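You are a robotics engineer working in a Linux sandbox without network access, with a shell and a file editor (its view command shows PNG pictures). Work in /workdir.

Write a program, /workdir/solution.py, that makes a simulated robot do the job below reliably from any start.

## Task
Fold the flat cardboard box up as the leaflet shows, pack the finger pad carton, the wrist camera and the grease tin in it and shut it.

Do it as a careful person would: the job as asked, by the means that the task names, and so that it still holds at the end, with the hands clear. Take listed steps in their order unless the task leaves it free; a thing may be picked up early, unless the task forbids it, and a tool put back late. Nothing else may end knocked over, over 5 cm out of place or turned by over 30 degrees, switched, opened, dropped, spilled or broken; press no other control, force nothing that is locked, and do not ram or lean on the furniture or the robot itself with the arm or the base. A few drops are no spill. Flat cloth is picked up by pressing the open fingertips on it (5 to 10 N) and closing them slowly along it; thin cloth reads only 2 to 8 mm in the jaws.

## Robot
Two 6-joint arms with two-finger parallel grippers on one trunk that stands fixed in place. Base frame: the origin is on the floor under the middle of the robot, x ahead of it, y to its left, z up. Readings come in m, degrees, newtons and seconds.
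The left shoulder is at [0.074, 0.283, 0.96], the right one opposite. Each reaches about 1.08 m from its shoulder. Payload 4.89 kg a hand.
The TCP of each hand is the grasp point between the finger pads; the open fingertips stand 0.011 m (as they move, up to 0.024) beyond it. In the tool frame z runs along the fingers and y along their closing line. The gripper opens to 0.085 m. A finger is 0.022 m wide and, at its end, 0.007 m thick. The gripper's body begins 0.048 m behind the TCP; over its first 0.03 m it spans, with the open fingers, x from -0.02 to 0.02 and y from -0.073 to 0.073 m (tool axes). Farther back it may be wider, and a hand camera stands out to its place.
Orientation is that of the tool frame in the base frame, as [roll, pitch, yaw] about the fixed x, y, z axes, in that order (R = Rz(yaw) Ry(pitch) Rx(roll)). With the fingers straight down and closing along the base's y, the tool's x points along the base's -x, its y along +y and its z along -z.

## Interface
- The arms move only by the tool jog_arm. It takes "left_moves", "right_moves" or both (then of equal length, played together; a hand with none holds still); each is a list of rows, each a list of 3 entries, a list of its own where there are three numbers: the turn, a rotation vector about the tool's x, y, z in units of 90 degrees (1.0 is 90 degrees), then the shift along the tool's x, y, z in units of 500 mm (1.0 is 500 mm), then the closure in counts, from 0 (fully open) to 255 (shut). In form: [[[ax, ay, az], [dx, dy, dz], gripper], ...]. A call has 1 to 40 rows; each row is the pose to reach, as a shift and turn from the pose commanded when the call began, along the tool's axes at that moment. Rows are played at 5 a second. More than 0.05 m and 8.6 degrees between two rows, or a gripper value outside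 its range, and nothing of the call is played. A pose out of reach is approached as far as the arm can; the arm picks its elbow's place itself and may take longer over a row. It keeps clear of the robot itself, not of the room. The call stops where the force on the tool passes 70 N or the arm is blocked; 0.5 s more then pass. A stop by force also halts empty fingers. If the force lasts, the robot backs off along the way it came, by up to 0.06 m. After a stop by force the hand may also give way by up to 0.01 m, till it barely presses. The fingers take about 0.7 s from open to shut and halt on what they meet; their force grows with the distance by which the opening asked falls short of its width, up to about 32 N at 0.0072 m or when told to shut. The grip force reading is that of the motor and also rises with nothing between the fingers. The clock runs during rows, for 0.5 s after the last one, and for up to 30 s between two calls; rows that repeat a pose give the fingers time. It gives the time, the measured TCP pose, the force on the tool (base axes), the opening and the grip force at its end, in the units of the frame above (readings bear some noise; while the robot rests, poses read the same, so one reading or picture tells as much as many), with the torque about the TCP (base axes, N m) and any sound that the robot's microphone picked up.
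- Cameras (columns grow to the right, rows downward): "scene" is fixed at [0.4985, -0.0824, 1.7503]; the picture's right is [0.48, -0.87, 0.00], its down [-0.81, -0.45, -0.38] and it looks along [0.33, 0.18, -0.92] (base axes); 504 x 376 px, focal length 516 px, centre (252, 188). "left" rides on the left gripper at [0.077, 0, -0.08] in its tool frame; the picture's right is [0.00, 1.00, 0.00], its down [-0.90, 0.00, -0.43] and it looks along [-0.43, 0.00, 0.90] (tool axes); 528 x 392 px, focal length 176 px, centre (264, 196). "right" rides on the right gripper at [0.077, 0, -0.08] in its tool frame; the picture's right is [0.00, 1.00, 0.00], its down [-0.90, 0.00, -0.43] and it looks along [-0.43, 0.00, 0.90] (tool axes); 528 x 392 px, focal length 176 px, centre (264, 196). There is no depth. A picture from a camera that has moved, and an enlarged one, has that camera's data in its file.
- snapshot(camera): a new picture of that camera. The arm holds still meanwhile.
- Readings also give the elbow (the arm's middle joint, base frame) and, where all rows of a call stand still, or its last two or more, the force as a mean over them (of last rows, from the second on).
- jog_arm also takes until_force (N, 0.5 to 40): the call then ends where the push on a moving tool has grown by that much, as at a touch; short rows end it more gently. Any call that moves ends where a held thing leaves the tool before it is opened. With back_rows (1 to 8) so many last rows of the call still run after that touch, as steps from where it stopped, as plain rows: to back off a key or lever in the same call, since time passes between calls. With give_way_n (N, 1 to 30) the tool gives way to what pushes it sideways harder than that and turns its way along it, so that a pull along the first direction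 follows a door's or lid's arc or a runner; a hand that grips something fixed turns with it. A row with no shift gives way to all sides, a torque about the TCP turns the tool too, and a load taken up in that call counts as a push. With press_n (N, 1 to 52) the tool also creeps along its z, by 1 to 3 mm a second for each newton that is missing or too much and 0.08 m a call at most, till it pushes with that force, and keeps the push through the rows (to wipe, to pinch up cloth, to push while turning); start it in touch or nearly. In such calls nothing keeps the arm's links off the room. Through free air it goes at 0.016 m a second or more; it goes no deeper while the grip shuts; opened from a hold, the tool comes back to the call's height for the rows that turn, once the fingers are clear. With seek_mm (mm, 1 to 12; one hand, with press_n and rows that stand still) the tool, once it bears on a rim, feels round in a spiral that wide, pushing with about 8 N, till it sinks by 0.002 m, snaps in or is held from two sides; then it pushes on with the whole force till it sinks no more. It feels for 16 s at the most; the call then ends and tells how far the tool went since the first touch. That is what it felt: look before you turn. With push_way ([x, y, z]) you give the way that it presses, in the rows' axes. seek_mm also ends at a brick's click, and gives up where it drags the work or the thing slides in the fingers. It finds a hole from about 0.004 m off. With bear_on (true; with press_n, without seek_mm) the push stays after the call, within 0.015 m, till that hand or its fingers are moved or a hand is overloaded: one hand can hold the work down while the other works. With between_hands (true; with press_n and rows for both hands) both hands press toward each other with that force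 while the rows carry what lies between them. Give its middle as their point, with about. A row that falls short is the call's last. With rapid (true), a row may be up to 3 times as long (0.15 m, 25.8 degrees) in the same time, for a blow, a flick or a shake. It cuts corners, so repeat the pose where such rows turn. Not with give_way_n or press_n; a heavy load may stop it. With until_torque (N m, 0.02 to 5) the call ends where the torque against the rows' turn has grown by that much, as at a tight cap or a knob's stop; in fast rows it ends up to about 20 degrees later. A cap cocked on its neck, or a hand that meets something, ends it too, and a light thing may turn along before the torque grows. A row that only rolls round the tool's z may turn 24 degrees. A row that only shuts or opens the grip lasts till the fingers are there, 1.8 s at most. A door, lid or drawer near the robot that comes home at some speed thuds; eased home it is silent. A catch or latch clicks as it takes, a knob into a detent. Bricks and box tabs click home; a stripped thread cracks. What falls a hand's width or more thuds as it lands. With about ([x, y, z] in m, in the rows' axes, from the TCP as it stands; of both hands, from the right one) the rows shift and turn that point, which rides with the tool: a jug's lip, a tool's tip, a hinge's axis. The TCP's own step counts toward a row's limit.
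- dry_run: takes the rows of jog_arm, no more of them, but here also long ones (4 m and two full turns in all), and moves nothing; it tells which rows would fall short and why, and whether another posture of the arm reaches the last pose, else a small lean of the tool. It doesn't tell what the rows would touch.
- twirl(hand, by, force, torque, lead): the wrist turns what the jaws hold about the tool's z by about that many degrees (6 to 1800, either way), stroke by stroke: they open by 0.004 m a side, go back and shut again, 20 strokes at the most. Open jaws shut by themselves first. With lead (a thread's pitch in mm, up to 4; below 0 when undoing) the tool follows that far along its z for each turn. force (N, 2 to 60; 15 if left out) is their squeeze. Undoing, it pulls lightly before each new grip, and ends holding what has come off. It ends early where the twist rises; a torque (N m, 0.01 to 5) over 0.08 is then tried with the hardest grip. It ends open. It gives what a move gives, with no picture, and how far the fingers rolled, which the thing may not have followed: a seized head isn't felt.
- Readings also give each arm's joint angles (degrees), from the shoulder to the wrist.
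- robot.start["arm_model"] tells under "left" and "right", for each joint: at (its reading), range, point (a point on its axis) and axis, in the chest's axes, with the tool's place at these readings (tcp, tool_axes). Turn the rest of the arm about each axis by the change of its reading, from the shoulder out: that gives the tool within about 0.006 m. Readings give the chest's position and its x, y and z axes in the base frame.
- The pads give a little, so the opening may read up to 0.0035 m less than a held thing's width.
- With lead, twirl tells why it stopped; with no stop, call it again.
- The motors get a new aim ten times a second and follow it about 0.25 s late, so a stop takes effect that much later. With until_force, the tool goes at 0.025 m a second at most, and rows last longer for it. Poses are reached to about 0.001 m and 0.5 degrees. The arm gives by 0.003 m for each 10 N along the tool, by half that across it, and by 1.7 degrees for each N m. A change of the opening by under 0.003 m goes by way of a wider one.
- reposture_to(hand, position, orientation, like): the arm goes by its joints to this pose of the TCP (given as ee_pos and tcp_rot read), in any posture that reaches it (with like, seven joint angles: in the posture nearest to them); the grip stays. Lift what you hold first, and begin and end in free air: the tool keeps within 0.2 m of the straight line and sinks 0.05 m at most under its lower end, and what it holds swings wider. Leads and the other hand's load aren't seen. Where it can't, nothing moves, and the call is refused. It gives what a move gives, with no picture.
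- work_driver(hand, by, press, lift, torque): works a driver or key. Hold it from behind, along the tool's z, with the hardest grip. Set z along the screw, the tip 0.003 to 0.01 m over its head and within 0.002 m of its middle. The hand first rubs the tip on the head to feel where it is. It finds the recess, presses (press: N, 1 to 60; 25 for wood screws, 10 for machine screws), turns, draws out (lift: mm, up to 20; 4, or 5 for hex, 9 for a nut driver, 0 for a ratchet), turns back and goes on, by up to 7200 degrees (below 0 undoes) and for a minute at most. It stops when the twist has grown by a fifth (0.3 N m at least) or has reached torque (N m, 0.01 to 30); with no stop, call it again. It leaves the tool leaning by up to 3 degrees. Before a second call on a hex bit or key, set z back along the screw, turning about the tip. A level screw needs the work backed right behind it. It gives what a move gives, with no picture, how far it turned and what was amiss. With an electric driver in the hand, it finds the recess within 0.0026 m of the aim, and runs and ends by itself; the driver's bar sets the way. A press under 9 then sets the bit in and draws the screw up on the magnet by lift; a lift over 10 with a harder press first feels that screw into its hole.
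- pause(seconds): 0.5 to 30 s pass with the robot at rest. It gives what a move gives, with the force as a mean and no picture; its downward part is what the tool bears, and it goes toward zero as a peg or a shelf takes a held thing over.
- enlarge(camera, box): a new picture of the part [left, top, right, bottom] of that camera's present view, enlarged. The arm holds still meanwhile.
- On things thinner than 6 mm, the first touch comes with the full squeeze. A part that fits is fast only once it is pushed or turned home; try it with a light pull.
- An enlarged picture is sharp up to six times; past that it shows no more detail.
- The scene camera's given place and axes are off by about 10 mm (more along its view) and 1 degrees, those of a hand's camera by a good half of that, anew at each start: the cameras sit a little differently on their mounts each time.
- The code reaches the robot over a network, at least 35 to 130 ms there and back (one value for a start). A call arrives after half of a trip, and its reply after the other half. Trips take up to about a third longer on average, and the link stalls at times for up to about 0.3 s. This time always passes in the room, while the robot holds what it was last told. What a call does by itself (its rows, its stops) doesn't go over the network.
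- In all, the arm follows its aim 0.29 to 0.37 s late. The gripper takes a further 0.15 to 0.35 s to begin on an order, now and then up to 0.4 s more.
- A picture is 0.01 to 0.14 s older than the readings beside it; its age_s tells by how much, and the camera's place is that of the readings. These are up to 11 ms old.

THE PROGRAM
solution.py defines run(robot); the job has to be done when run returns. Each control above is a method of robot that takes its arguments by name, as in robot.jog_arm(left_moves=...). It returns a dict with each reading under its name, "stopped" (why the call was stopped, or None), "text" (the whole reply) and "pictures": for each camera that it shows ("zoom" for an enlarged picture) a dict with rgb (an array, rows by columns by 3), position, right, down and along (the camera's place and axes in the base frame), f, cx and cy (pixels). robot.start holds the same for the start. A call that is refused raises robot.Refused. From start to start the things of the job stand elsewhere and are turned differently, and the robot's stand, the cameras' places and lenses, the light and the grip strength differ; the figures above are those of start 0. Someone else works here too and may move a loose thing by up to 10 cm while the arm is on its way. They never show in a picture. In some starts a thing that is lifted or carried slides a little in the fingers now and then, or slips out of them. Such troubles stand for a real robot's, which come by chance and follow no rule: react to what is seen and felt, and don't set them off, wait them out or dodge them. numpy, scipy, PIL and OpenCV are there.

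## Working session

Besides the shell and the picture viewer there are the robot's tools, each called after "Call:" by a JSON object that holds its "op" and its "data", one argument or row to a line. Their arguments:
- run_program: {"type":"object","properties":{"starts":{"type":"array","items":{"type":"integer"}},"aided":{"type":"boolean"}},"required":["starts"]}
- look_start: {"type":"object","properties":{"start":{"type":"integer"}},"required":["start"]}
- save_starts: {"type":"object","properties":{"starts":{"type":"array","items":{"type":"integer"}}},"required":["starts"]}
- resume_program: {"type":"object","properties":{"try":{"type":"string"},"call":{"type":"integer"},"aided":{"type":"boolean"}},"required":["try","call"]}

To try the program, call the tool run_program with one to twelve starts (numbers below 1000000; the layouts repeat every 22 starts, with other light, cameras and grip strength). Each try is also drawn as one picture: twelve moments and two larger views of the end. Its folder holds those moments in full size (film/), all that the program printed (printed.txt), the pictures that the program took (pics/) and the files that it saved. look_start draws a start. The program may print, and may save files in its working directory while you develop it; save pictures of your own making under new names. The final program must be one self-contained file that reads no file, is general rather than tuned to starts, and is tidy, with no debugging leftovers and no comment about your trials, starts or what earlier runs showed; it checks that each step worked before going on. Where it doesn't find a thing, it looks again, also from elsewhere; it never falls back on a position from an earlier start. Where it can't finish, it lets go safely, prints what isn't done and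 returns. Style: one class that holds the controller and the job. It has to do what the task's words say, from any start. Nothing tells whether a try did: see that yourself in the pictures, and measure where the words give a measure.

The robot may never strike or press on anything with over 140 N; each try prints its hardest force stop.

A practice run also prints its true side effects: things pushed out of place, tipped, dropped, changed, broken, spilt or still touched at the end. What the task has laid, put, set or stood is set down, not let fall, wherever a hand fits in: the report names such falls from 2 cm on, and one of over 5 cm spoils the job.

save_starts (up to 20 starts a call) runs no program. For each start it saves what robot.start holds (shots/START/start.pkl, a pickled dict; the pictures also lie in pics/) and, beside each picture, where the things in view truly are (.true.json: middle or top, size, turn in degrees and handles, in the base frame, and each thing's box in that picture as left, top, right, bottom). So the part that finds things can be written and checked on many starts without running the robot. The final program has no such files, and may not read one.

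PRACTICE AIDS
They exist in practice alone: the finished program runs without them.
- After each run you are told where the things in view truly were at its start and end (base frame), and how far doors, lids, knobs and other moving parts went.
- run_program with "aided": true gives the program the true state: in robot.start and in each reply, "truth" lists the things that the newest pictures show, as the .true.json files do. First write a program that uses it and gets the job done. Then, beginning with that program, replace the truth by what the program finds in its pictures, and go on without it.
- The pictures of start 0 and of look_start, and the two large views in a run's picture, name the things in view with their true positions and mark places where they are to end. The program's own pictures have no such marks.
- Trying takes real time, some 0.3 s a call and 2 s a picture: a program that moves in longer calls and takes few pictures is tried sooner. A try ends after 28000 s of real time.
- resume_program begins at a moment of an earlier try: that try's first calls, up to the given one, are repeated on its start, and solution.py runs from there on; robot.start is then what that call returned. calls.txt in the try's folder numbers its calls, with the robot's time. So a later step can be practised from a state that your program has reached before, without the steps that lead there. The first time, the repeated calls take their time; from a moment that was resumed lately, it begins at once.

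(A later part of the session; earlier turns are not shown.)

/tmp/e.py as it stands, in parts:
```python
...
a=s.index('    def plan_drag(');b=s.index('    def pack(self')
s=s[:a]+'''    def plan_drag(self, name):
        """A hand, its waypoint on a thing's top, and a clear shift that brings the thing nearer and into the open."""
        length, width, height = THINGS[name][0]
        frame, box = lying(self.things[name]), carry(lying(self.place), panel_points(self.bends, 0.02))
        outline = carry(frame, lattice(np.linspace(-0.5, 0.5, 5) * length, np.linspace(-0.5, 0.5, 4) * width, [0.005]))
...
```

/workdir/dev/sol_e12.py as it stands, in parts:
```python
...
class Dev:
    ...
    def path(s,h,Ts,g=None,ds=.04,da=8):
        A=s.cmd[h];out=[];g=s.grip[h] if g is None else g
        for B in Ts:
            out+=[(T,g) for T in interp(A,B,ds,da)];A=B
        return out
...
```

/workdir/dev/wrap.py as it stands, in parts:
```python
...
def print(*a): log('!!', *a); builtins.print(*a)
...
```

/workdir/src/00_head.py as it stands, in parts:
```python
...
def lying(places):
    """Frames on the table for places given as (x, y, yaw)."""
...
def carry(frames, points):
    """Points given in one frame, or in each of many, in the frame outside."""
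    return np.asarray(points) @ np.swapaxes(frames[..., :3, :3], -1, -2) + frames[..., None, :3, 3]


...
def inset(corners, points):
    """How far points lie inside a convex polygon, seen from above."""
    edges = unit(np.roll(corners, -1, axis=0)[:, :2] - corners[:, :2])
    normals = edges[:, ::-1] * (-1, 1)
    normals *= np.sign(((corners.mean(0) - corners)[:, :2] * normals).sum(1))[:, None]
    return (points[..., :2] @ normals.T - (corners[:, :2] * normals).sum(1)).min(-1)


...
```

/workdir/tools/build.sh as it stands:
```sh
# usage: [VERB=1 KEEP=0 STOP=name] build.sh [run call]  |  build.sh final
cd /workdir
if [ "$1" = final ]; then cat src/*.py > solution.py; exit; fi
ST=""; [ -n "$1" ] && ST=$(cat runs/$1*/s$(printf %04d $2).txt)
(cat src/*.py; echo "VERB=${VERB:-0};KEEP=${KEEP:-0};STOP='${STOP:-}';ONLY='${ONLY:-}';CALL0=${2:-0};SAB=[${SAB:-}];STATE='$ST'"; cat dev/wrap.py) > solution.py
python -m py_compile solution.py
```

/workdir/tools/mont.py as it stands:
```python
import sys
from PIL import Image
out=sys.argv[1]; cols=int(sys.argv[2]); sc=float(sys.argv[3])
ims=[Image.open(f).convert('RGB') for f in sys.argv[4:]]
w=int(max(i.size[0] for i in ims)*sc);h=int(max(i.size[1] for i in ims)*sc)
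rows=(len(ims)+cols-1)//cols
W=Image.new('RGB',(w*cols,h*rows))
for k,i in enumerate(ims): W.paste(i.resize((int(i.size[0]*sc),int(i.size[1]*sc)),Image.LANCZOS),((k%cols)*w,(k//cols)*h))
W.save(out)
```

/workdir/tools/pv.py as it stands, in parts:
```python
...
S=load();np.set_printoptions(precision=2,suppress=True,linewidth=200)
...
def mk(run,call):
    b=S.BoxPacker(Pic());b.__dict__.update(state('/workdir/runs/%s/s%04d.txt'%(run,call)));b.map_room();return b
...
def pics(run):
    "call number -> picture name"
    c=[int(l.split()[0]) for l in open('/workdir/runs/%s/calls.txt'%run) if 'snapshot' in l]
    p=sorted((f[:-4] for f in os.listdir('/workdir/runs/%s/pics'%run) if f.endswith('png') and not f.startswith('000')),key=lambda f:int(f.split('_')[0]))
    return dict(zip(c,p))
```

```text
truly, at the start (base frame, m): flat cardboard box middle [0.609, 0.026, 0.741], turned 28.0 degrees; finger pad carton middle [0.864, -0.046, 0.75], turned 57.0 degrees; flat cardboard box inside top [0.608, 0.027, 0.743], turned 28.0 degrees; wrist camera middle [0.811, -0.28, 0.749], turned -41.0 degrees; grease tin middle [0.99, -0.06, 0.749], turned -11.0 degrees; flat cardboard box right back ear middle [0.66, 0.181, 0.741], turned to 0.0 degrees (shut 90.0, open 0.0); flat cardboard box back wall middle [0.556, 0.125, 0.741], turned to -0.0 degrees (shut 90.0, open 0.0); flat cardboard box right lid wing middle [0.598, 0.275, 0.741], turned to 0.0 degrees (shut 90.0, open 0.0); flat cardboard box lid middle [0.504, 0.221, 0.741], turned to 0.0 degrees (shut 90.0, open 0.0); flat cardboard box right side middle [0.713, 0.082, 0.741], turned to 0.0 degrees (shut 90.0, open 0.0); flat cardboard box left back ear middle [0.452, 0.069, 0.741], turned to 0.0 degrees (shut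 90.0, open 0.0); flat cardboard box left lid wing middle [0.408, 0.173, 0.741], turned to 0.0 degrees (shut 90.0, open 0.0); flat cardboard box lid flap middle [0.455, 0.312, 0.741], turned to 0.0 degrees (shut 90.0, open 0.0); flat cardboard box left side middle [0.505, -0.03, 0.741], turned to -0.0 degrees (shut 90.0, open 0.0); flat cardboard box left front ear middle [0.559, -0.129, 0.741], turned to -0.0 degrees (shut 90.0, open 0.0); flat cardboard box right front ear middle [0.766, -0.018, 0.741], turned to -0.0 degrees (shut 90.0, open 0.0)
truly, at the end (base frame, m): flat cardboard box left lid wing middle [0.541, -0.023, 0.773], turned to 88.7 degrees (shut 90.0, open 0.0); flat cardboard box left side middle [0.54, -0.028, 0.768], turned to 89.4 degrees (shut 90.0, open 0.0); flat cardboard box wall top middle [0.662, -0.049, 0.795], turned to 79.4 degrees (shut 90.0, open 0.0); flat cardboard box back wall middle [0.569, 0.095, 0.768], turned to 87.7 degrees (shut 90.0, open 0.0); flat cardboard box lid middle [0.613, 0.027, 0.794], turned to 92.9 degrees (shut 90.0, open 0.0); flat cardboard box lid flap middle [0.658, -0.042, 0.771], turned to 86.9 degrees (shut 90.0, open 0.0); flat cardboard box inner wall middle [0.66, -0.046, 0.77], turned to 99.7 degrees (shut 90.0, open 0.0); flat cardboard box front wall middle [0.664, -0.052, 0.768], turned to 89.6 degrees (shut 90.0, open 0.0); flat cardboard box right side middle [0.694, 0.071, 0.768], turned to 89.4 degrees (shut 90.0, open 0.0)
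truly, parts that move: flat cardboard box right back ear turns from 90 (shut) to 0 (open) degrees: 0 at the start, -43.3 to 133.9 on the way, 89.8 at the end; flat cardboard box back wall turns from 90 (shut) to 0 (open) degrees: -0 at the start, -1.5 to 90.5 on the way, 87.7 at the end; flat cardboard box right lid wing turns from 90 (shut) to 0 (open) degrees: 0 at the start, 0 to 172 on the way, 89.2 at the end; flat cardboard box lid turns from 90 (shut) to 0 (open) degrees: 0 at the start, -0.3 to 92.9 on the way, 92.9 at the end; flat cardboard box right side turns from 90 (shut) to 0 (open) degrees: 0 at the start, 0 to 151.9 on the way, 89.4 at the end; flat cardboard box left back ear turns from 90 (shut) to 0 (open) degrees: 0 at the start, -56.6 to 131.2 on the way, 89.8 at the end; flat cardboard box left lid wing turns from 90 (shut) to 0 (open) degrees: 0 at the start, 0 to 168.2 on the way, 88.7 at the end; flat cardboard box lid flap turns from 90 (shut) to 0 (open) degrees: 0 at the start, 0 to 113.4 on the way, 86.9 at the end
packing the wrist camera: the wrist camera is not between the fingers
The box is folded, packed and shut.

start 121: the program ran to its end; ended at 1232 s after 540 calls; force stops 0; side effects: none; picture: runs/040_start121/film.png
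truly, at the start (base frame, m): flat cardboard box middle [0.599, 0.151, 0.741], turned 50.0 degrees; finger pad carton middle [0.925, 0.008, 0.75], turned -16.0 degrees; flat cardboard box inside top [0.597, 0.152, 0.743], turned 50.0 degrees; wrist camera middle [0.745, -0.077, 0.749], turned 124.0 degrees; grease tin middle [0.799, -0.003, 0.749], turned -22.0 degrees; flat cardboard box right back ear middle [0.587, 0.314, 0.741], turned to 0.0 degrees (shut 90.0, open 0.0); flat cardboard box right lid wing middle [0.494, 0.378, 0.741], turned to 0.0 degrees (shut 90.0, open 0.0); flat cardboard box right side middle [0.674, 0.242, 0.741], turned to 0.0 degrees (shut 90.0, open 0.0); flat cardboard box back wall middle [0.511, 0.224, 0.741], turned to -0.0 degrees (shut 90.0, open 0.0); flat cardboard box lid middle [0.428, 0.293, 0.741], turned to 0.0 degrees (shut 90.0, open 0.0); box leaflet middle [0.86, 0.315, 0.873], turned -41.0 degrees; flat cardboard box left front ear middle [0.61, -0.011, 0.741], turned to -0.0 degrees (shut 90.0, open 0.0); flat cardboard box lid flap middle [0.349, 0.359, 0.741], turned to 0.0 degrees (shut 90.0, open 0.0); flat cardboard box right front ear middle [0.761, 0.17, 0.741], turned to -0.0 degrees (shut 90.0, open 0.0); flat cardboard box left back ear middle [0.437, 0.132, 0.741], turned to 0.0 degrees (shut 90.0, open 0.0); flat cardboard box left lid wing middle [0.357, 0.212, 0.741], turned to 0.0 degrees (shut 90.0, open 0.0)
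truly, at the end (base frame, m): flat cardboard box left lid wing middle [0.48, 0.054, 0.774], turned to 89.4 degrees (shut 90.0, open 0.0); flat cardboard box left side middle [0.478, 0.048, 0.768], turned to 89.3 degrees (shut 90.0, open 0.0); flat cardboard box wall top middle [0.597, 0.015, 0.795], turned to 78.9 degrees (shut 90.0, open 0.0); flat cardboard box back wall middle [0.52, 0.168, 0.768], turned to 87.6 degrees (shut 90.0, open 0.0); flat cardboard box lid middle [0.557, 0.096, 0.794], turned to 92.5 degrees (shut 90.0, open 0.0); flat cardboard box lid flap middle [0.594, 0.022, 0.772], turned to 87.2 degrees (shut 90.0, open 0.0); flat cardboard box inner wall middle [0.596, 0.018, 0.77], turned to 100.2 degrees (shut 90.0, open 0.0); flat cardboard box front wall middle [0.599, 0.012, 0.768], turned to 89.6 degrees (shut 90.0, open 0.0); flat cardboard box right side middle [0.642, 0.131, 0.768], turned to 89.3 degrees (shut 90.0, open 0.0)
truly, parts that move: flat cardboard box right back ear turns from 90 (shut) to 0 (open) degrees: 0 at the start, -43.6 to 132.8 on the way, 89.8 at the end; flat cardboard box right lid wing turns from 90 (shut) to 0 (open) degrees: 0 at the start, 0 to 169.7 on the way, 89.5 at the end; flat cardboard box right side turns from 90 (shut) to 0 (open) degrees: 0 at the start, 0 to 152 on the way, 89.3 at the end; flat cardboard box back wall turns from 90 (shut) to 0 (open) degrees: -0 at the start, -1.1 to 90.5 on the way, 87.6 at the end; flat cardboard box lid turns from 90 (shut) to 0 (open) degrees: 0 at the start, -0.3 to 92.5 on the way, 92.5 at the end; flat cardboard box left front ear turns from 90 (shut) to 0 (open) degrees: -0 at the start, -53.6 to 131.9 on the way, 89.6 at the end; flat cardboard box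 lid flap turns from 90 (shut) to 0 (open) degrees: 0 at the start, 0 to 113.1 on the way, 87.2 at the end; flat cardboard box right front ear turns from 90 (shut) to 0 (open) degrees: -0 at the start, -43.6 to 130.8 on the way, 89.7 at the end
packing the finger pad carton: the finger pad carton is not between the fingers
The box is folded, packed and shut.

start 122: the program ran to its end; ended at 1164 s after 513 calls; force stops 0; side effects: none; picture: runs/040_start122/film.png
truly, at the start (base frame, m): flat cardboard box middle [0.708, 0.013, 0.741], turned 31.0 degrees; finger pad carton middle [0.978, -0.146, 0.75], turned -141.0 degrees; flat cardboard box inside top [0.707, 0.015, 0.743], turned 31.0 degrees; wrist camera middle [0.772, -0.251, 0.749], turned 152.0 degrees; grease tin middle [0.941, -0.071, 0.749], turned 166.0 degrees; flat cardboard box lid middle [0.593, 0.203, 0.741], turned to 0.0 degrees (shut 90.0, open 0.0); flat cardboard box back wall middle [0.649, 0.11, 0.741], turned to -0.0 degrees (shut 90.0, open 0.0); flat cardboard box left lid wing middle [0.499, 0.15, 0.741], turned to 0.0 degrees (shut 90.0, open 0.0); flat cardboard box left back ear middle [0.548, 0.049, 0.741], turned to 0.0 degrees (shut 90.0, open 0.0); flat cardboard box right lid wing middle [0.683, 0.261, 0.741], turned to 0.0 degrees (shut 90.0, open 0.0); flat cardboard box lid flap middle [0.539, 0.291, 0.741], turned to 0.0 degrees (shut 90.0, open 0.0); flat cardboard box right back ear middle [0.75, 0.171, 0.741], turned to 0.0 degrees (shut 90.0, open 0.0); flat cardboard box left side middle [0.607, -0.048, 0.741], turned to 0.0 degrees (shut 90.0, open 0.0); flat cardboard box right side middle [0.809, 0.075, 0.741], turned to 0.0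 degrees (shut 90.0, open 0.0); flat cardboard box left front ear middle [0.665, -0.144, 0.741], turned to -0.0 degrees (shut 90.0, open 0.0); tennis ball middle [0.842, -0.193, 0.777], turned -32.0 degrees
truly, at the end (base frame, m): flat cardboard box middle [0.612, -0.006, 0.741], turned 21.0 degrees; flat cardboard box wall top middle [0.642, -0.084, 0.795], turned to 87.2 degrees (shut 90.0, open 0.0); flat cardboard box left lid wing middle [0.529, -0.034, 0.773], turned to 88.4 degrees (shut 90.0, open 0.0); flat cardboard box left side middle [0.526, -0.039, 0.768], turned to 89.3 degrees (shut 90.0, open 0.0); flat cardboard box lid middle [0.609, 0.001, 0.794], turned to 92.7 degrees (shut 90.0, open 0.0); flat cardboard box back wall middle [0.58, 0.076, 0.768], turned to 87.6 degrees (shut 90.0, open 0.0); flat cardboard box lid flap middle [0.639, -0.076, 0.772], turned to 87.1 degrees (shut 90.0, open 0.0); flat cardboard box inner wall middle [0.641, -0.08, 0.769], turned to 92.1 degrees (shut 90.0, open 0.0); flat cardboard box front wall middle [0.643, -0.087, 0.768], turned to 89.5 degrees (shut 90.0, open 0.0); flat cardboard box right side middle [0.697, 0.028, 0.768], turned to 89.3 degrees (shut 90.0, open 0.0)
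truly, parts that move: flat cardboard box lid turns from 90 (shut) to 0 (open) degrees: 0 at the start, -0.3 to 92.7 on the way, 92.7 at the end; flat cardboard box back wall turns from 90 (shut) to 0 (open) degrees: -0 at the start, -1.5 to 90.5 on the way, 87.6 at the end; flat cardboard box left lid wing turns from 90 (shut) to 0 (open) degrees: 0 at the start, 0 to 167.9 on the way, 88.4 at the end; flat cardboard box left back ear turns from 90 (shut) to 0 (open) degrees: 0 at the start, -56.4 to 132.7 on the way, 89.5 at the end; flat cardboard box right lid wing turns from 90 (shut) to 0 (open) degrees: 0 at the start, 0 to 172 on the way, 89.2 at the end; flat cardboard box lid flap turns from 90 (shut) to 0 (open) degrees: 0 at the start, 0 to 110.5 on the way, 87.1 at the end; flat cardboard box right back ear turns from 90 (shut) to 0 (open) degrees: 0 at the start, -34.8 to 132.6 on the way, 89.5 at the end; flat cardboard box left side turns from 90 (shut) to 0 (open) degrees: 0 at the start, 0 to 155.6 on the way, 89.3 at the end
The box is folded, packed and shut.

start 123: the program ran to its end; ended at 1189 s after 527 calls; force stops 0; side effects: none; picture: runs/040_start123/film.png
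truly, at the start (base frame, m): flat cardboard box middle [0.503, -0.334, 0.741], turned 12.0 degrees; finger pad carton middle [0.575, -0.713, 0.75], turned -136.0 degrees; flat cardboard box inside top [0.502, -0.333, 0.743], turned 12.0 degrees; wrist camera middle [0.572, -0.586, 0.749], turned 101.0 degrees; grease tin middle [0.449, -0.6, 0.749], turned 10.0 degrees; flat cardboard box right lid wing middle [0.559, -0.092, 0.741], turned to 0.0 degrees (shut 90.0, open 0.0); flat cardboard box lid flap middle [0.433, -0.017, 0.741], turned to 0.0 degrees (shut 90.0, open 0.0); flat cardboard box lid middle [0.455, -0.118, 0.741], turned to 0.0 degrees (shut 90.0, open 0.0); flat cardboard box right back ear middle [0.594, -0.199, 0.741], turned to 0.0 degrees (shut 90.0, open 0.0); flat cardboard box inner wall middle [0.54, -0.503, 0.741], turned to -0.0 degrees (shut 90.0, open 0.0); flat cardboard box wall top middle [0.534, -0.474, 0.741], turned to -0.0 degrees (shut 90.0, open 0.0); flat cardboard box back wall middle [0.478, -0.224, 0.741], turned to -0.0 degrees (shut 90.0, open 0.0); flat cardboard box front wall middle [0.527, -0.445, 0.741], turned to -0.0 degrees (shut 90.0, open 0.0); flat cardboard box left front ear middle [0.412, -0.47, 0.741], turned to -0.0 degrees (shut 90.0, open 0.0); tennis ball middle [0.459, -0.72, 0.777], turned -83.0 degrees; flat cardboard box left lid wing middle [0.349, -0.138, 0.741], turned to 0.0 degrees (shut 90.0, open 0.0)
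truly, at the end (base frame, m): flat cardboard box wall top middle [0.485, -0.288, 0.795], turned to 78.8 degrees (shut 90.0, open 0.0); flat cardboard box front wall middle [0.485, -0.292, 0.768], turned to 89.6 degrees (shut 90.0, open 0.0); flat cardboard box inner wall middle [0.484, -0.285, 0.77], turned to 100.2 degrees (shut 90.0, open 0.0); flat cardboard box lid flap middle [0.484, -0.28, 0.771], turned to 86.8 degrees (shut 90.0, open 0.0); flat cardboard box lid middle [0.479, -0.198, 0.794], turned to 93.0 degrees (shut 90.0, open 0.0); flat cardboard box left lid wing middle [0.393, -0.206, 0.773], turned to 89.6 degrees (shut 90.0, open 0.0); flat cardboard box back wall middle [0.475, -0.117, 0.768], turned to 87.7 degrees (shut 90.0, open 0.0); flat cardboard box left side middle [0.388, -0.21, 0.768], turned to 89.4 degrees (shut 90.0, open 0.0); flat cardboard box right side middle [0.571, -0.2, 0.768], turned to 89.4 degrees (shut 90.0, open 0.0); tennis ball middle [0.459, -0.72, 0.777], turned -83.0 degrees
truly, parts that move: flat cardboard box right lid wing turns from 90 (shut) to 0 (open) degrees: 0 at the start, 0 to 167.9 on the way, 89.2 at the end; flat cardboard box lid flap turns from 90 (shut) to 0 (open) degrees: 0 at the start, 0 to 114.3 on the way, 86.8 at the end; flat cardboard box lid turns from 90 (shut) to 0 (open) degrees: 0 at the start, -1 to 93 on the way, 93 at the end; flat cardboard box right back ear turns from 90 (shut) to 0 (open) degrees: 0 at the start, -39.1 to 133.5 on the way, 89.8 at the end; flat cardboard box inner wall turns from 90 (shut) to 0 (open) degrees: -0 at the start, -0 to 121.8 on the way, 100.2 at the end; flat cardboard box wall top turns from 90 (shut) to 0 (open) degrees: -0 at the start, -0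 to 81.3 on the way, 78.8 at the end; flat cardboard box back wall turns from 90 (shut) to 0 (open) degrees: -0 at the start, -2.2 to 90.5 on the way, 87.7 at the end; flat cardboard box front wall turns from 90 (shut) to 0 (open) degrees: -0 at the start, -0.1 to 90.5 on the way, 89.6 at the end
The box is folded, packed and shut.

start 124: the program ran to its end; ended at 1113 s after 508 calls; force stops 0; side effects: none; picture: runs/040_start124/film.png
truly, at the start (base frame, m): flat cardboard box middle [0.677, 0.238, 0.741], turned 49.0 degrees; finger pad carton middle [0.907, 0.075, 0.75], turned 158.0 degrees; flat cardboard box inside top [0.676, 0.239, 0.743], turned 49.0 degrees; wrist camera middle [1.017, 0.108, 0.749], turned -16.0 degrees; grease tin middle [0.976, 0.21, 0.749], turned -76.0 degrees; flat cardboard box right lid wing middle [0.579, 0.467, 0.741], turned to 0.0 degrees (shut 90.0, open 0.0); flat cardboard box right back ear middle [0.67, 0.401, 0.741], turned to 0.0 degrees (shut 90.0, open 0.0); flat cardboard box lid middle [0.511, 0.384, 0.741], turned to 0.0 degrees (shut 90.0, open 0.0); flat cardboard box back wall middle [0.592, 0.313, 0.741], turned to -0.0 degrees (shut 90.0, open 0.0); flat cardboard box right side middle [0.755, 0.327, 0.741], turned to 0.0 degrees (shut 90.0, open 0.0); flat cardboard box lid flap middle [0.433, 0.453, 0.741], turned to 0.0 degrees (shut 90.0, open 0.0); box leaflet middle [0.867, 0.515, 0.873], turned -55.0 degrees; flat cardboard box left lid wing middle [0.437, 0.306, 0.741], turned to 0.0 degrees (shut 90.0, open 0.0); flat cardboard box left back ear middle [0.515, 0.224, 0.741], turned to 0.0 degrees (shut 90.0, open 0.0); flat cardboard box left side middle [0.599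, 0.15, 0.741], turned to 0.0 degrees (shut 90.0, open 0.0); flat cardboard box right front ear middle [0.839, 0.253, 0.741], turned to -0.0 degrees (shut 90.0, open 0.0)
truly, at the end (base frame, m): flat cardboard box middle [0.636, 0.154, 0.741], turned 40.0 degrees; flat cardboard box left lid wing middle [0.566, 0.102, 0.773], turned to 89.2 degrees (shut 90.0, open 0.0); flat cardboard box left side middle [0.565, 0.096, 0.768], turned to 89.3 degrees (shut 90.0, open 0.0); flat cardboard box wall top middle [0.689, 0.09, 0.795], turned to 78.7 degrees (shut 90.0, open 0.0); flat cardboard box lid middle [0.631, 0.16, 0.794], turned to 92.6 degrees (shut 90.0, open 0.0); flat cardboard box back wall middle [0.58, 0.222, 0.768], turned to 87.6 degrees (shut 90.0, open 0.0); flat cardboard box lid flap middle [0.683, 0.096, 0.772], turned to 87.1 degrees (shut 90.0, open 0.0); flat cardboard box inner wall middle [0.686, 0.093, 0.77], turned to 100.3 degrees (shut 90.0, open 0.0); flat cardboard box front wall middle [0.691, 0.087, 0.768], turned to 89.6 degrees (shut 90.0, open 0.0); flat cardboard box right side middle [0.706, 0.213, 0.768], turned to 89.3 degrees (shut 90.0, open 0.0)
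truly, parts that move: flat cardboard box right lid wing turns from 90 (shut) to 0 (open) degrees: 0 at the start, 0 to 172 on the way, 89.2 at the end; flat cardboard box right back ear turns from 90 (shut) to 0 (open) degrees: 0 at the start, -42.1 to 129.5 on the way, 89.8 at the end; flat cardboard box lid turns from 90 (shut) to 0 (open) degrees: 0 at the start, -0.4 to 92.6 on the way, 92.6 at the end; flat cardboard box back wall turns from 90 (shut) to 0 (open) degrees: -0 at the start, -1.2 to 90.5 on the way, 87.6 at the end; flat cardboard box right side turns from 90 (shut) to 0 (open) degrees: 0 at the start, 0 to 151.6 on the way, 89.3 at the end; flat cardboard box lid flap turns from 90 (shut) to 0 (open) degrees: 0 at the start, 0 to 114.5 on the way, 87.1 at the end; flat cardboard box left lid wing turns from 90 (shut) to 0 (open) degrees: 0 at the start, 0 to 171.9 on the way, 89.2 at the end; flat cardboard box left back ear turns from 90 (shut) to 0 (open) degrees: 0 at the start, -49.1 to 134.5 on the way, 89.8 at the end
The box is folded, packed and shut.

start 125: the program ran to its end; ended at 1086 s after 496 calls; force stops 0; side effects: none; picture: runs/040_start125/film.png
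truly, at the start (base frame, m): flat cardboard box middle [0.593, 0.117, 0.741], turned 25.0 degrees; finger pad carton middle [0.824, -0.17, 0.75], turned 115.0 degrees; flat cardboard box inside top [0.592, 0.118, 0.743], turned 25.0 degrees; wrist camera middle [0.791, 0.135, 0.749], turned -47.0 degrees; grease tin middle [0.745, -0.201, 0.749], turned 66.0 degrees; flat cardboard box right lid wing middle [0.596, 0.366, 0.741], turned to 0.0 degrees (shut 90.0, open 0.0); flat cardboard box right back ear middle [0.653, 0.268, 0.741], turned to 0.0 degrees (shut 90.0, open 0.0); box leaflet middle [0.94, 0.297, 0.873], turned -32.0 degrees; flat cardboard box lid middle [0.5, 0.317, 0.741], turned to 0.0 degrees (shut 90.0, open 0.0); flat cardboard box right side middle [0.7, 0.166, 0.741], turned to 0.0 degrees (shut 90.0, open 0.0); flat cardboard box back wall middle [0.546, 0.219, 0.741], turned to -0.0 degrees (shut 90.0, open 0.0); flat cardboard box lid flap middle [0.457, 0.411, 0.741], turned to 0.0 degrees (shut 90.0, open 0.0); housing ring middle [0.951, -0.357, 0.755], turned -45.0 degrees; flat cardboard box inner wall middle [0.666, -0.04, 0.741], turned to -0.0 degrees (shut 90.0, open 0.0); tennis ball middle [0.895, -0.086, 0.777], turned -59.0 degrees; flat cardboard box wall top middle [0.653, -0.013, 0.741], turned to -0.0 degrees (shut 90.0, open 0.0)
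truly, at the end (base frame, m): flat cardboard box left lid wing middle [0.516, 0.083, 0.773], turned to 89.3 degrees (shut 90.0, open 0.0); flat cardboard box wall top middle [0.631, 0.039, 0.795], turned to 79.1 degrees (shut 90.0, open 0.0); flat cardboard box left side middle [0.513, 0.077, 0.768], turned to 89.3 degrees (shut 90.0, open 0.0); flat cardboard box lid middle [0.594, 0.122, 0.794], turned to 92.6 degrees (shut 90.0, open 0.0); flat cardboard box back wall middle [0.56, 0.195, 0.768], turned to 87.6 degrees (shut 90.0, open 0.0); flat cardboard box lid flap middle [0.628, 0.047, 0.772], turned to 87.1 degrees (shut 90.0, open 0.0); flat cardboard box inner wall middle [0.63, 0.043, 0.77], turned to 100.0 degrees (shut 90.0, open 0.0); flat cardboard box front wall middle [0.632, 0.036, 0.768], turned to 89.6 degrees (shut 90.0, open 0.0); flat cardboard box right side middle [0.68, 0.153, 0.768], turned to 89.3 degrees (shut 90.0, open 0.0); light switch rocker middle [0.767, 0.696, 1.123], turned to 7.0 degrees (shut -7.0, open 7.0)
truly, parts that move: flat cardboard box right lid wing turns from 90 (shut) to 0 (open) degrees: 0 at the start, 0 to 168.9 on the way, 89.1 at the end; flat cardboard box right back ear turns from 90 (shut) to 0 (open) degrees: 0 at the start, -39.1 to 131.9 on the way, 89.8 at the end; flat cardboard box lid turns from 90 (shut) to 0 (open) degrees: 0 at the start, -0.4 to 92.6 on the way, 92.6 at the end; flat cardboard box right side turns from 90 (shut) to 0 (open) degrees: 0 at the start, 0 to 150.8 on the way, 89.3 at the end; flat cardboard box back wall turns from 90 (shut) to 0 (open) degrees: -0 at the start, -1.8 to 90.5 on the way, 87.6 at the end; flat cardboard box lid flap turns from 90 (shut) to 0 (open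) degrees: 0 at the start, 0 to 108.8 on the way, 87.1 at the end; flat cardboard box inner wall turns from 90 (shut) to 0 (open) degrees: -0 at the start, -0 to 122.7 on the way, 100 at the end; flat cardboard box wall top turns from 90 (shut) to 0 (open) degrees: -0 at the start, -0 to 81 on the way, 79.1 at the end
The box is folded, packed and shut.

start 126: the program ran to its end; ended at 1167 s after 508 calls; force stops 0; side effects: none; picture: runs/040_start126/film.png
truly, at the start (base frame, m): flat cardboard box middle [0.697, 0.033, 0.741], turned 58.0 degrees; finger pad carton middle [0.902, -0.166, 0.75], turned -19.0 degrees; flat cardboard box inside top [0.695, 0.034, 0.743], turned 58.0 degrees; wrist camera middle [0.821, -0.265, 0.749], turned -61.0 degrees; grease tin middle [0.695, -0.214, 0.749], turned -88.0 degrees; flat cardboard box back wall middle [0.601, 0.093, 0.741], turned to -0.0 degrees (shut 90.0, open 0.0); flat cardboard box right back ear middle [0.664, 0.193, 0.741], turned to 0.0 degrees (shut 90.0, open 0.0); flat cardboard box right side middle [0.759, 0.134, 0.741], turned to 0.0 degrees (shut 90.0, open 0.0); flat cardboard box lid middle [0.509, 0.15, 0.741], turned to 0.0 degrees (shut 90.0, open 0.0); flat cardboard box right lid wing middle [0.563, 0.244, 0.741], turned to 0.0 degrees (shut 90.0, open 0.0); flat cardboard box left back ear middle [0.539, -0.007, 0.741], turned to 0.0 degrees (shut 90.0, open 0.0); flat cardboard box left side middle [0.634, -0.067, 0.741], turned to 0.0 degrees (shut 90.0, open 0.0); flat cardboard box left lid wing middle [0.449, 0.061, 0.741], turned to 0.0 degrees (shut 90.0, open 0.0); flat cardboard box front wall middle [0.793, -0.026, 0.741], turned to -0.0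 degrees (shut 90.0, open 0.0); flat cardboard box right front ear middle [0.855, 0.074, 0.741], turned to -0.0 degrees (shut 90.0, open 0.0); flat cardboard box left front ear middle [0.73, -0.126, 0.741], turned to -0.0 degrees (shut 90.0, open 0.0)
truly, at the end (base frame, m): flat cardboard box left lid wing middle [0.591, -0.063, 0.773], turned to 89.0 degrees (shut 90.0, open 0.0); flat cardboard box left side middle [0.592, -0.068, 0.768], turned to 89.4 degrees (shut 90.0, open 0.0); flat cardboard box back wall middle [0.566, 0.056, 0.768], turned to 87.7 degrees (shut 90.0, open 0.0); flat cardboard box lid middle [0.635, 0.013, 0.794], turned to 93.0 degrees (shut 90.0, open 0.0); flat cardboard box wall top middle [0.711, -0.035, 0.795], turned to 78.8 degrees (shut 90.0, open 0.0); flat cardboard box right lid wing middle [0.684, 0.085, 0.773], turned to 89.6 degrees (shut 90.0, open 0.0); flat cardboard box right side middle [0.689, 0.087, 0.768], turned to 89.4 degrees (shut 90.0, open 0.0); flat cardboard box lid flap middle [0.704, -0.031, 0.771], turned to 86.8 degrees (shut 90.0, open 0.0); flat cardboard box inner wall middle [0.708, -0.033, 0.77], turned to 100.2 degrees (shut 90.0, open 0.0); flat cardboard box front wall middle [0.714, -0.037, 0.768], turned to 89.6 degrees (shut 90.0, open 0.0)
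truly, parts that move: flat cardboard box back wall turns from 90 (shut) to 0 (open) degrees: -0 at the start, -1.4 to 90.5 on the way, 87.7 at the end; flat cardboard box right back ear turns from 90 (shut) to 0 (open) degrees: 0 at the start, -45.5 to 132.5 on the way, 89.8 at the end; flat cardboard box right side turns from 90 (shut) to 0 (open) degrees: 0 at the start, 0 to 152.6 on the way, 89.4 at the end; flat cardboard box lid turns from 90 (shut) to 0 (open) degrees: 0 at the start, -0.4 to 93 on the way, 93 at the end; flat cardboard box right lid wing turns from 90 (shut) to 0 (open) degrees: 0 at the start, 0 to 172 on the way, 89.6 at the end; flat cardboard box left back ear turns from 90 (shut) to 0 (open) degrees: 0 at the start, -47.7 to 132.7 on the way, 89.8 at the end; flat cardboard box left side turns from 90 (shut) to 0 (open) degrees: 0 at the start, 0 to 153.1 on the way, 89.4 at the end; flat cardboard box left lid wing turns from 90 (shut) to 0 (open) degrees: 0 at the start, 0 to 170.5 on the way, 89 at the end
The box is folded, packed and shut.

start 127: the program ran to its end; ended at 1182 s after 541 calls; force stops 0; side effects: none; picture: runs/040_start127/film.png
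truly, at the start (base frame, m): flat cardboard box middle [0.655, 0.045, 0.741], turned 50.0 degrees; finger pad carton middle [0.868, -0.115, 0.75], turned -63.0 degrees; flat cardboard box inside top [0.654, 0.046, 0.743], turned 50.0 degrees; wrist camera middle [0.845, -0.232, 0.749], turned -42.0 degrees; grease tin middle [0.924, 0.018, 0.749], turned 163.0 degrees; flat cardboard box right lid wing middle [0.552, 0.271, 0.741], turned to 0.0 degrees (shut 90.0, open 0.0); flat cardboard box right back ear middle [0.644, 0.207, 0.741], turned to 0.0 degrees (shut 90.0, open 0.0); flat cardboard box lid middle [0.485, 0.187, 0.741], turned to 0.0 degrees (shut 90.0, open 0.0); flat cardboard box back wall middle [0.568, 0.117, 0.741], turned to -0.0 degrees (shut 90.0, open 0.0); flat cardboard box lid flap middle [0.406, 0.253, 0.741], turned to 0.0 degrees (shut 90.0, open 0.0); flat cardboard box right side middle [0.731, 0.135, 0.741], turned to 0.0 degrees (shut 90.0, open 0.0); flat cardboard box left front ear middle [0.665, -0.118, 0.741], turned to -0.0 degrees (shut 90.0, open 0.0); flat cardboard box left lid wing middle [0.414, 0.106, 0.741], turned to 0.0 degrees (shut 90.0, open 0.0); flat cardboard box left back ear middle [0.493, 0.026, 0.741], turned to 0.0 degrees (shut 90.0, open 0.0); box leaflet middle [0.965, 0.3, 0.873], turned -55.0 degrees; tennis ball middle [0.975, -0.257, 0.777], turned -22.0 degrees
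truly, at the end (base frame, m): flat cardboard box left lid wing middle [0.589, -0.011, 0.774], turned to 87.9 degrees (shut 90.0, open 0.0); flat cardboard box left side middle [0.588, -0.016, 0.768], turned to 89.3 degrees (shut 90.0, open 0.0); flat cardboard box wall top middle [0.712, -0.02, 0.795], turned to 80.9 degrees (shut 90.0, open 0.0); flat cardboard box lid middle [0.653, 0.049, 0.795], turned to 92.1 degrees (shut 90.0, open 0.0); flat cardboard box back wall middle [0.601, 0.11, 0.768], turned to 87.6 degrees (shut 90.0, open 0.0); flat cardboard box lid flap middle [0.707, -0.013, 0.773], turned to 87.6 degrees (shut 90.0, open 0.0); flat cardboard box inner wall middle [0.71, -0.017, 0.769], turned to 98.3 degrees (shut 90.0, open 0.0); flat cardboard box front wall middle [0.714, -0.022, 0.768], turned to 89.5 degrees (shut 90.0, open 0.0); flat cardboard box right side middle [0.728, 0.103, 0.768], turned to 89.3 degrees (shut 90.0, open 0.0)
truly, parts that move: flat cardboard box right lid wing turns from 90 (shut) to 0 (open) degrees: 0 at the start, 0 to 169.1 on the way, 88.2 at the end; flat cardboard box right back ear turns from 90 (shut) to 0 (open) degrees: 0 at the start, -40.5 to 134 on the way, 89.7 at the end; flat cardboard box lid turns from 90 (shut) to 0 (open) degrees: 0 at the start, -0.5 to 92.1 on the way, 92.1 at the end; flat cardboard box back wall turns from 90 (shut) to 0 (open) degrees: -0 at the start, -1.5 to 90.5 on the way, 87.6 at the end; flat cardboard box lid flap turns from 90 (shut) to 0 (open) degrees: 0 at the start, 0 to 112.8 on the way, 87.6 at the end; flat cardboard box right side turns from 90 (shut) to 0 (open) degrees: 0 at the start, 0 to 151.1 on the way, 89.3 at the end; flat cardboard box left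 front ear turns from 90 (shut) to 0 (open) degrees: -0 at the start, -47.9 to 132.8 on the way, 89.6 at the end; flat cardboard box left lid wing turns from 90 (shut) to 0 (open) degrees: 0 at the start, 0 to 169 on the way, 87.9 at the end
The box is folded, packed and shut.

start 129: the program ran to its end; ended at 1144 s after 509 calls; force stops 0; side effects: none; picture: runs/040_start129/film.png
truly, at the start (base frame, m): flat cardboard box middle [0.507, -0.264, 0.741], turned -2.0 degrees; finger pad carton middle [0.612, -0.714, 0.75], turned 163.0 degrees; flat cardboard box inside top [0.507, -0.263, 0.743], turned -2.0 degrees; wrist camera middle [0.463, -0.595, 0.749], turned 63.0 degrees; grease tin middle [0.616, -0.606, 0.749], turned -38.0 degrees; flat cardboard box lid middle [0.513, -0.043, 0.741], turned to 0.0 degrees (shut 90.0, open 0.0); flat cardboard box inner wall middle [0.502, -0.437, 0.741], turned to -0.0 degrees (shut 90.0, open 0.0); flat cardboard box right lid wing middle [0.621, -0.043, 0.741], turned to 0.0 degrees (shut 90.0, open 0.0); flat cardboard box wall top middle [0.503, -0.407, 0.741], turned to -0.0 degrees (shut 90.0, open 0.0); flat cardboard box back wall middle [0.51, -0.151, 0.741], turned to -0.0 degrees (shut 90.0, open 0.0); flat cardboard box right back ear middle [0.628, -0.155, 0.741], turned to 0.0 degrees (shut 90.0, open 0.0); flat cardboard box lid flap middle [0.516, 0.06, 0.741], turned to 0.0 degrees (shut 90.0, open 0.0); flat cardboard box front wall middle [0.504, -0.378, 0.741], turned to -0.0 degrees (shut 90.0, open 0.0); flat cardboard box left front ear middle [0.386, -0.374, 0.741], turned to -0.0 degrees (shut 90.0, open 0.0); tennis ball middle [0.503, -0.717, 0.777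], turned -95.0 degrees; flat cardboard box left lid wing middle [0.406, -0.037, 0.741], turned to 0.0 degrees (shut 90.0, open 0.0)
truly, at the end (base frame, m): flat cardboard box wall top middle [0.491, -0.271, 0.795], turned to 79.5 degrees (shut 90.0, open 0.0); flat cardboard box front wall middle [0.491, -0.274, 0.768], turned to 89.6 degrees (shut 90.0, open 0.0); flat cardboard box lid flap middle [0.492, -0.263, 0.771], turned to 87.1 degrees (shut 90.0, open 0.0); flat cardboard box inner wall middle [0.491, -0.267, 0.77], turned to 99.6 degrees (shut 90.0, open 0.0); flat cardboard box lid middle [0.498, -0.181, 0.794], turned to 92.7 degrees (shut 90.0, open 0.0); flat cardboard box back wall middle [0.505, -0.1, 0.768], turned to 87.6 degrees (shut 90.0, open 0.0); flat cardboard box left lid wing middle [0.411, -0.177, 0.773], turned to 88.8 degrees (shut 90.0, open 0.0); flat cardboard box left side middle [0.406, -0.18, 0.768], turned to 89.3 degrees (shut 90.0, open 0.0); flat cardboard box right side middle [0.589, -0.195, 0.768], turned to 89.3 degrees (shut 90.0, open 0.0)
truly, parts that move: flat cardboard box lid turns from 90 (shut) to 0 (open) degrees: 0 at the start, -0.7 to 92.7 on the way, 92.7 at the end; flat cardboard box inner wall turns from 90 (shut) to 0 (open) degrees: -0 at the start, -0 to 122.7 on the way, 99.6 at the end; flat cardboard box right lid wing turns from 90 (shut) to 0 (open) degrees: 0 at the start, 0 to 172 on the way, 89.5 at the end; flat cardboard box wall top turns from 90 (shut) to 0 (open) degrees: -0 at the start, -0 to 81.9 on the way, 79.5 at the end; flat cardboard box back wall turns from 90 (shut) to 0 (open) degrees: -0 at the start, -1.7 to 90.5 on the way, 87.6 at the end; flat cardboard box right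 back ear turns from 90 (shut) to 0 (open) degrees: 0 at the start, -38.4 to 131.8 on the way, 89.8 at the end; flat cardboard box lid flap turns from 90 (shut) to 0 (open) degrees: 0 at the start, -1.4 to 109.4 on the way, 87.1 at the end; flat cardboard box front wall turns from 90 (shut) to 0 (open) degrees: -0 at the start, -0.1 to 90.6 on the way, 89.6 at the end
The box is folded, packed and shut.
```

```bash
cd /workdir; for r in 122 117 127; do echo "== $r"; sed -n '/^rolling/,/^folding the near wing/p' runs/040_start$r/log.txt | cut -c1-160; done; grep -o "wt=[0-9]*" runs/040_start*/log.txt | tr '\n' ' ' | sed 's/runs.040_start//g; s/.log.txt//g'; echo; sed -n '/^folding the flap/,/^raising/p' runs/040_start118/log.txt | cut -c1-200
```

```text
== 122
rolling the front wall #238 t=563
  way right 18
  close 0.98 [ 0.4 -0.   0.2] moved [0.2 0.1 0. ]
  hold left [-3.   0.7 34.9]
  close 0.79 [-0.4  1.   0.4] moved [-1.   0.6  0.2]
   f#255 r [   0.4 -209.2    0.1] [  0.1 -13.7   0.6] 
   f#256 r [   0.5 -185.6   43.3] [-3.1 -8.8  8.8] 
  close 0.85 [0.9 0.8 0. ] moved [ 1.3  1.  -0.3]
   f#264 r [-49.1 -70.9  38.5] [-1.8  7.1 12.1] 
   f#265 r [-48.9 -69.   33.7] [-7.1  0.1 20.5] 
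   f#266 r [-48.6 -70.   28.6] [-2.3  8.5 18.5] 
   f#267 r [-48.7 -75.2  27.7] [-4.   4.2 24.6] 
   f#268 r [-48.3 -81.6  19.9] [ 0.  -2.1  5.7] 
   f#280 l [ 45.1 -81.2  59.4] [ 3.  -2.2  6.5] 
   #283 ['heard: click, click']
   f#285 l [ 45.1 -81.1  57.3] [-2.2  1.2 14.6] 
  look #293 0.97  [-0.3  0.7 -0.2] nfe=90(90) wt=89(90) ns=89(90) fw=90(90) iw=91(90) 
folding the near wing #293 t=678
== 117
rolling the front wall #237 t=537
  way right 18
  close 0.97 [ 1.  -0.6  0.1] moved [-0.2  0.8  0.1]
  hold left [-0.6  4.  34.3]
  close 0.84 [ 0.3 -0.   0.2] moved [-0.4 -0.3  0.2]
   f#254 r [  -1.3 -208.1    0.5] [  3.  -11.4   0.4] 
   f#255 r [  -1.2 -186.2   44.5] [-2.9 -9.6  7.6] 
  close 0.79 [0.6 0.2 0.1] moved [-0.1  0.4 -0.1]
   f#263 r [-49.4 -70.   40.8] [-6.7 11.5 17.6] 
   f#264 r [-49.1 -70.6  35.3] [-1.6  2.6 21.3] 
   f#265 r [-49.  -74.8  31.5] [-5.4  2.8 21.3] 
   f#266 r [-48.3 -78.3  25.7] [ 1.4  5.9 14.5] 
   f#267 r [-48.8 -83.6  20.8] [ 4.2 -2.8  1.4] 
   #268 ['row 2 (right hand): the held thing left the tool; the comma']
   #279 ['heard: click, click']
   f#280 l [ 45.1 -80.3  58.8] [ 1.7 -1.3  3.1] 
  look #288 0.99  [ 0.9 -0.8 -0. ] ns=89(90) nfe=90(90) fs=89(90) wt=79(90) iw=100(90) fw=90(90) 
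folding the near wing #288 t=644
== 127
rolling the front wall #223 t=517
  slide left n [ 0.  0. -8.]
  close 0.97 [ 1.3 -1.2 -0.1] moved [ 0.1 -0.1  0. ]
  look #238 0.98  [ 0.9 -0.9  0. ]  
  way right 16
  close 0.97 [ 1.3 -0.8 -0.1] moved [0.1 0.3 0. ]
  hold left [-3.4  4.9 35.5]
  close 0.74 [1.2 0.2 0.1] moved [-0.1  0.2  0. ]
   f#255 r [  -0.2 -208.6    0.4] [  2.7 -15.   -0.3] 
   f#256 r [  -0.2 -186.2   44.7] [ -1.7 -10.8   7.9] 
  close 0.83 [1.7 0.1 0.1] moved [ 0.4  0.5 -0.3]
   f#264 r [-51.1 -70.9  38.5] [-3.   8.8 12.9] 
   f#265 r [-50.7 -70.8  33.5] [-3.9  0.1 18. ] 
   f#266 r [-51.1 -74.1  33. ] [-10.    1.2  29.3] 
   f#267 r [-49.5 -77.9  26.1] [-1.7  0.9 18. ] 
   f#268 r [-50.7 -80.9  19.3] [0.6 0.1 4.4] 
   #279 ['row 5 (right hand): the held thing left the tool; the comma']
   f#281 l [ 45.4 -80.7  59.6] [ 2.5 -1.6  5.1] 
   #285 ['heard: click, click']
   f#286 l [ 45.5 -80.8  58. ] [ 1.7 -0.5 15.9] 
  look #294 0.98  [ 1.1 -1.4 -0. ] ns=89(90) nfe=90(90) wt=82(90) iw=97(90) fw=90(90) 
folding the near wing #294 t=664
117:wt=79 118:wt=79 119:wt=80 120:wt=80 121:wt=80 122:wt=89 123:wt=80 124:wt=80 124:wt=79 125:wt=80 126:wt=80 127:wt=82 129:wt=80 
folding the flap #346 t=764
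  way left 18
  close 0.98 [ 0.7  0.8 -0.1] moved [-0.7  1.5 -0.1]
  hold right [-6.3  3.9 40. ]
  close 0.81 [2.1 0.5 0.3] moved [1.1 0.8 0.4]
   #362 ['row 4 (left hand): the force on the tool passed its limit a']
!! folding the flap: stopped in row 4 (left hand): the force on the tool passed its limit at 70 N (the readings are from after the stop); the commanded pose is now the measured one
  look #369 0.98  [-0.1 -0.6 -0.1]  
folding the flap #369 t=801
  way left 18
  close 0.90 [ 0.2  0.  -0.2] moved [-0.3  0.5 -0.1]
  hold right [-6.3  1.3 38.3]
  close 0.66 [-0.3 -0.3 -0. ] moved [ 0.6 -0.2 -0. ]
   f#386 l [  0.4 358.9  -0.2] [ 3.  15.4  7. ] 
   f#387 l [  0.1 340.5  35.8] [-0.5 17.9 17.6] 
  look #397 0.98  [ 0.1 -0.8  0.1] flap=57(58) 
raising the lid #397 t=862
```

```bash
cd /workdir && sed -n 266,286p runs/040_start117/calls.txt | tr '\n' ';'; echo; sed -n 266,290p runs/040_start122/calls.txt | tr '\n' ';'; echo; grep -c " T$" runs/040_start117/log.txt; grep -n "def seat_tabs" -A18 runs/040_start117/solution.py | head -20; sed -n 356,364p runs/040_start118/calls.txt
```

```text
266 607.1 s jog_arm;267 609.1 s jog_arm;268 610.0 s jog_arm;269 611.8 s jog_arm;270 613.4 s jog_arm;271 616.0 s jog_arm;272 617.5 s jog_arm;273 621.0 s jog_arm;274 622.3 s jog_arm;275 623.2 s jog_arm;276 625.4 s jog_arm;277 627.9 s jog_arm;278 630.0 s jog_arm;279 632.1 s jog_arm;280 633.2 s jog_arm;281 635.1 s jog_arm;282 636.6 s jog_arm;283 637.7 s jog_arm;284 641.3 s jog_arm;285 644.5 s jog_arm;286 644.5 s snapshot;
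266 632.0 s jog_arm;267 633.4 s jog_arm;268 635.7 s jog_arm;269 637.8 s jog_arm;270 639.5 s jog_arm;271 641.4 s jog_arm;272 643.0 s jog_arm;273 646.5 s jog_arm;274 647.9 s jog_arm;275 648.8 s jog_arm;276 650.1 s jog_arm;277 652.8 s jog_arm;278 655.0 s jog_arm;279 657.1 s jog_arm;280 658.3 s jog_arm;281 660.0 s jog_arm;282 661.2 s jog_arm;283 663.3 s jog_arm;284 665.5 s jog_arm;285 666.6 s jog_arm;286 668.4 s jog_arm;287 669.9 s jog_arm;288 671.0 s jog_arm;289 675.2 s jog_arm;290 678.2 s jog_arm;
0
1324:    def seat_tabs(self, hand, press):
1325-        """One hand pinches the rolled wall ever more tightly, and the other presses on it till the tabs click."""
1326-        other, self.heard = OTHER[hand], ''
1327-        self.grip(hand, 0.009)
1328-        self.move(other, [(pose(0.075 * Z) @ self.aim[other], 0.0)], 0.02)
1329-        self.travel(other, *self.placed([shifted(press, 0.018 * Z)]))
1330-        for width, forces in ((0.009, (20, 32)), (0.0055, (30, 46)), (0.0, (35, 52))):
1331-            if self.heard.count('click') < 2:
1332-                self.grip(hand, width)
1333-                if self.follow(other, [shifted(press, -0.006 * Z)], 0.002, until_force=5):
1334-                    for force in forces:
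1335-                        self.press(other, force)
1336-                self.follow(other, [shifted(press, 0.016 * Z)])
1337-        self.grip(hand, 0.03)
1338-        if 'click' not in self.heard:
1339-            raise RuntimeError('the tabs did not click into their slots')
1340-        self.expect(TRAY)
1341-
1342-    def raise_step(self, before):
--
356 784.6 s jog_arm
357 786.2 s jog_arm
358 787.1 s jog_arm
359 787.2 s snapshot
360 787.3 s snapshot
361 789.5 s jog_arm
362 790.9 s jog_arm
363 792.6 s jog_arm
364 794.3 s jog_arm
```

```bash
cd /workdir && python - <<'E'
import sys;sys.path.insert(0,'tools')
from pv import *
P=pics('040_start118')
q=[v for k,v in P.items() if 358<k<372];print(q)
b=mk('040_start118',346);print(b.place,b.table)
for y in (.347,.355,.377): print(S.inset(b.table,S.carry(S.lying(b.place),[(-.007,y,0),(0,y,0),(.007,y,0)]))*1e3)
os.system('cd runs/040_start118/pics; python /workdir/tools/mont.py /tmp/a.png 3 0.9 '+' '.join(v+'.png' for v in q[:3]))
E
cat tools/exp.sh; cat dev/x.py | head -30
```

```text
['395_left', '396_right', '403_scene', '404_left', '405_right']
[ 0.61 -0.01 53.21] [[ 0.27  0.17  0.74]
 [ 1.27 -0.81  0.74]
 [ 1.72 -0.35  0.74]
 [ 0.73  0.63  0.74]]
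[24.57 23.63 22.7 ]
[16.64 15.71 14.77]
[-5.16 -6.1  -7.03]
# usage: exp.sh run statecall file   (experiment(s) in file; state of that step's start)
cd /workdir; VERB=${VERB:-2} sh tools/build.sh $1 $2; cat $3 >> solution.py
cat >> solution.py <<'F'
def peek(s,tag=''):
    for h in HANDS: s.robot.snapshot(camera=h)
    T=s.robot.T;B=np.linalg.inv(lying(s.place))
    o=' '.join('%s=%.1f'%(ab(AB.get(k,k)),t['now']) for k,t in T.items() if 'now' in t and (not SHOW or any(w in k for w in SHOW)))
    log(tag,o,'err',s.err(),'z %.1f'%(T['box']['centre'][2]*1e3-740) if 'box' in T else '')
    for h in HANDS:
        M=B@s.tcp(h);log('    ',h[0],(M[:3,3]+M[:3,2]*finger_reach(s.reading[h+'_opening']))*1e3,s.force(h),'open %.1f grip %.0f'%(s.reading[h+'_opening']*1e3,s.reading[h+'_grip_force']))
def run(robot):
    b=Resumed(Spy(robot));b.survey();b.width={h:b.reading[h+'_opening'] for h in HANDS}
    try: experiment(b)
    except Exception: log(traceback.format_exc())
F
python -m py_compile solution.py
SHOW=['zzz']
def experiment(s):
    np.set_printoptions(precision=2)
    n='grease tin'
    plan=s.approach(n);h=plan.hand;frame=lying(s.things[n])@plan.grasp;log(frame[:3,0],frame[:3,2],s.things[n]*1e3)
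    for d in np.arange(0.032,-0.001,-0.004):
        g=frame@pose(-d*Z);s.move(h,[(g,plan.opening)]*3);M=s.tcp(h);F=np.array(s.reading[h+'_ft_force'])
        log('%.0f'%(d*1e3),(M-g)[:3,3]*1e3,F,F@M[:3,:3],np.array(s.reading[h+'_ft_torque'])@M[:3,:3])
        if np.linalg.norm(F)>7: break
    s.photograph(h);s.robot.snapshot(camera='scene')
    s.move(h,[(frame@pose(-.07*Z),plan.opening)],.01)
    h,w,shift=s.plan_drag(n);log(w[0][:3,0],w[0][:3,2],shift)
    s.travel(h,shifted(w,.04*Z));s.move(h,[shifted(w,-.012*Z)],.003,until_force=2)
    s.press(h,5);u=unit(shift)
    for k in range(7):
        M=s.tcp(h);s.robot.snapshot(camera=h);log('drag',(M[:3,3]+M[:3,2]*.024)*1e3,s.reading[h+'_ft_force'],s.robot.T.get(n,{}).get('centre'))
        s.press(h,5,u*.005)
    s.move(h,[(pose(.08*Z)@s.aim[h],0.)],.02)
    way=unit((lying(s.things[n])[:3,3]-ARM_BASE[h])*(1,1,0))
    for lean in (45,58,68):
      for cam in (0,90,180):
        P=[tip(ARM_BASE[h]*(1,1,0)+way*r+.765*Z,tool(turn(Z,cam)@way,lean,way))[0] for r in np.arange(1.04,1.115,.005)];rows=[]
        for f in P:
            c=np.linalg.inv(s.aim[h])@f;rows.append([(Rotation.from_matrix(c[:3,:3]).as_rotvec(degrees=True)/90).tolist(),(c[:3,3]/.5).tolist(),255])
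        r=s.robot.r.dry_run(**{h+'_moves':rows});log(lean,cam,(arm_body(h,np.array(P),0.)[2]*1e3).round()[::3],r['text'][:230].replace('\n',' '))
```

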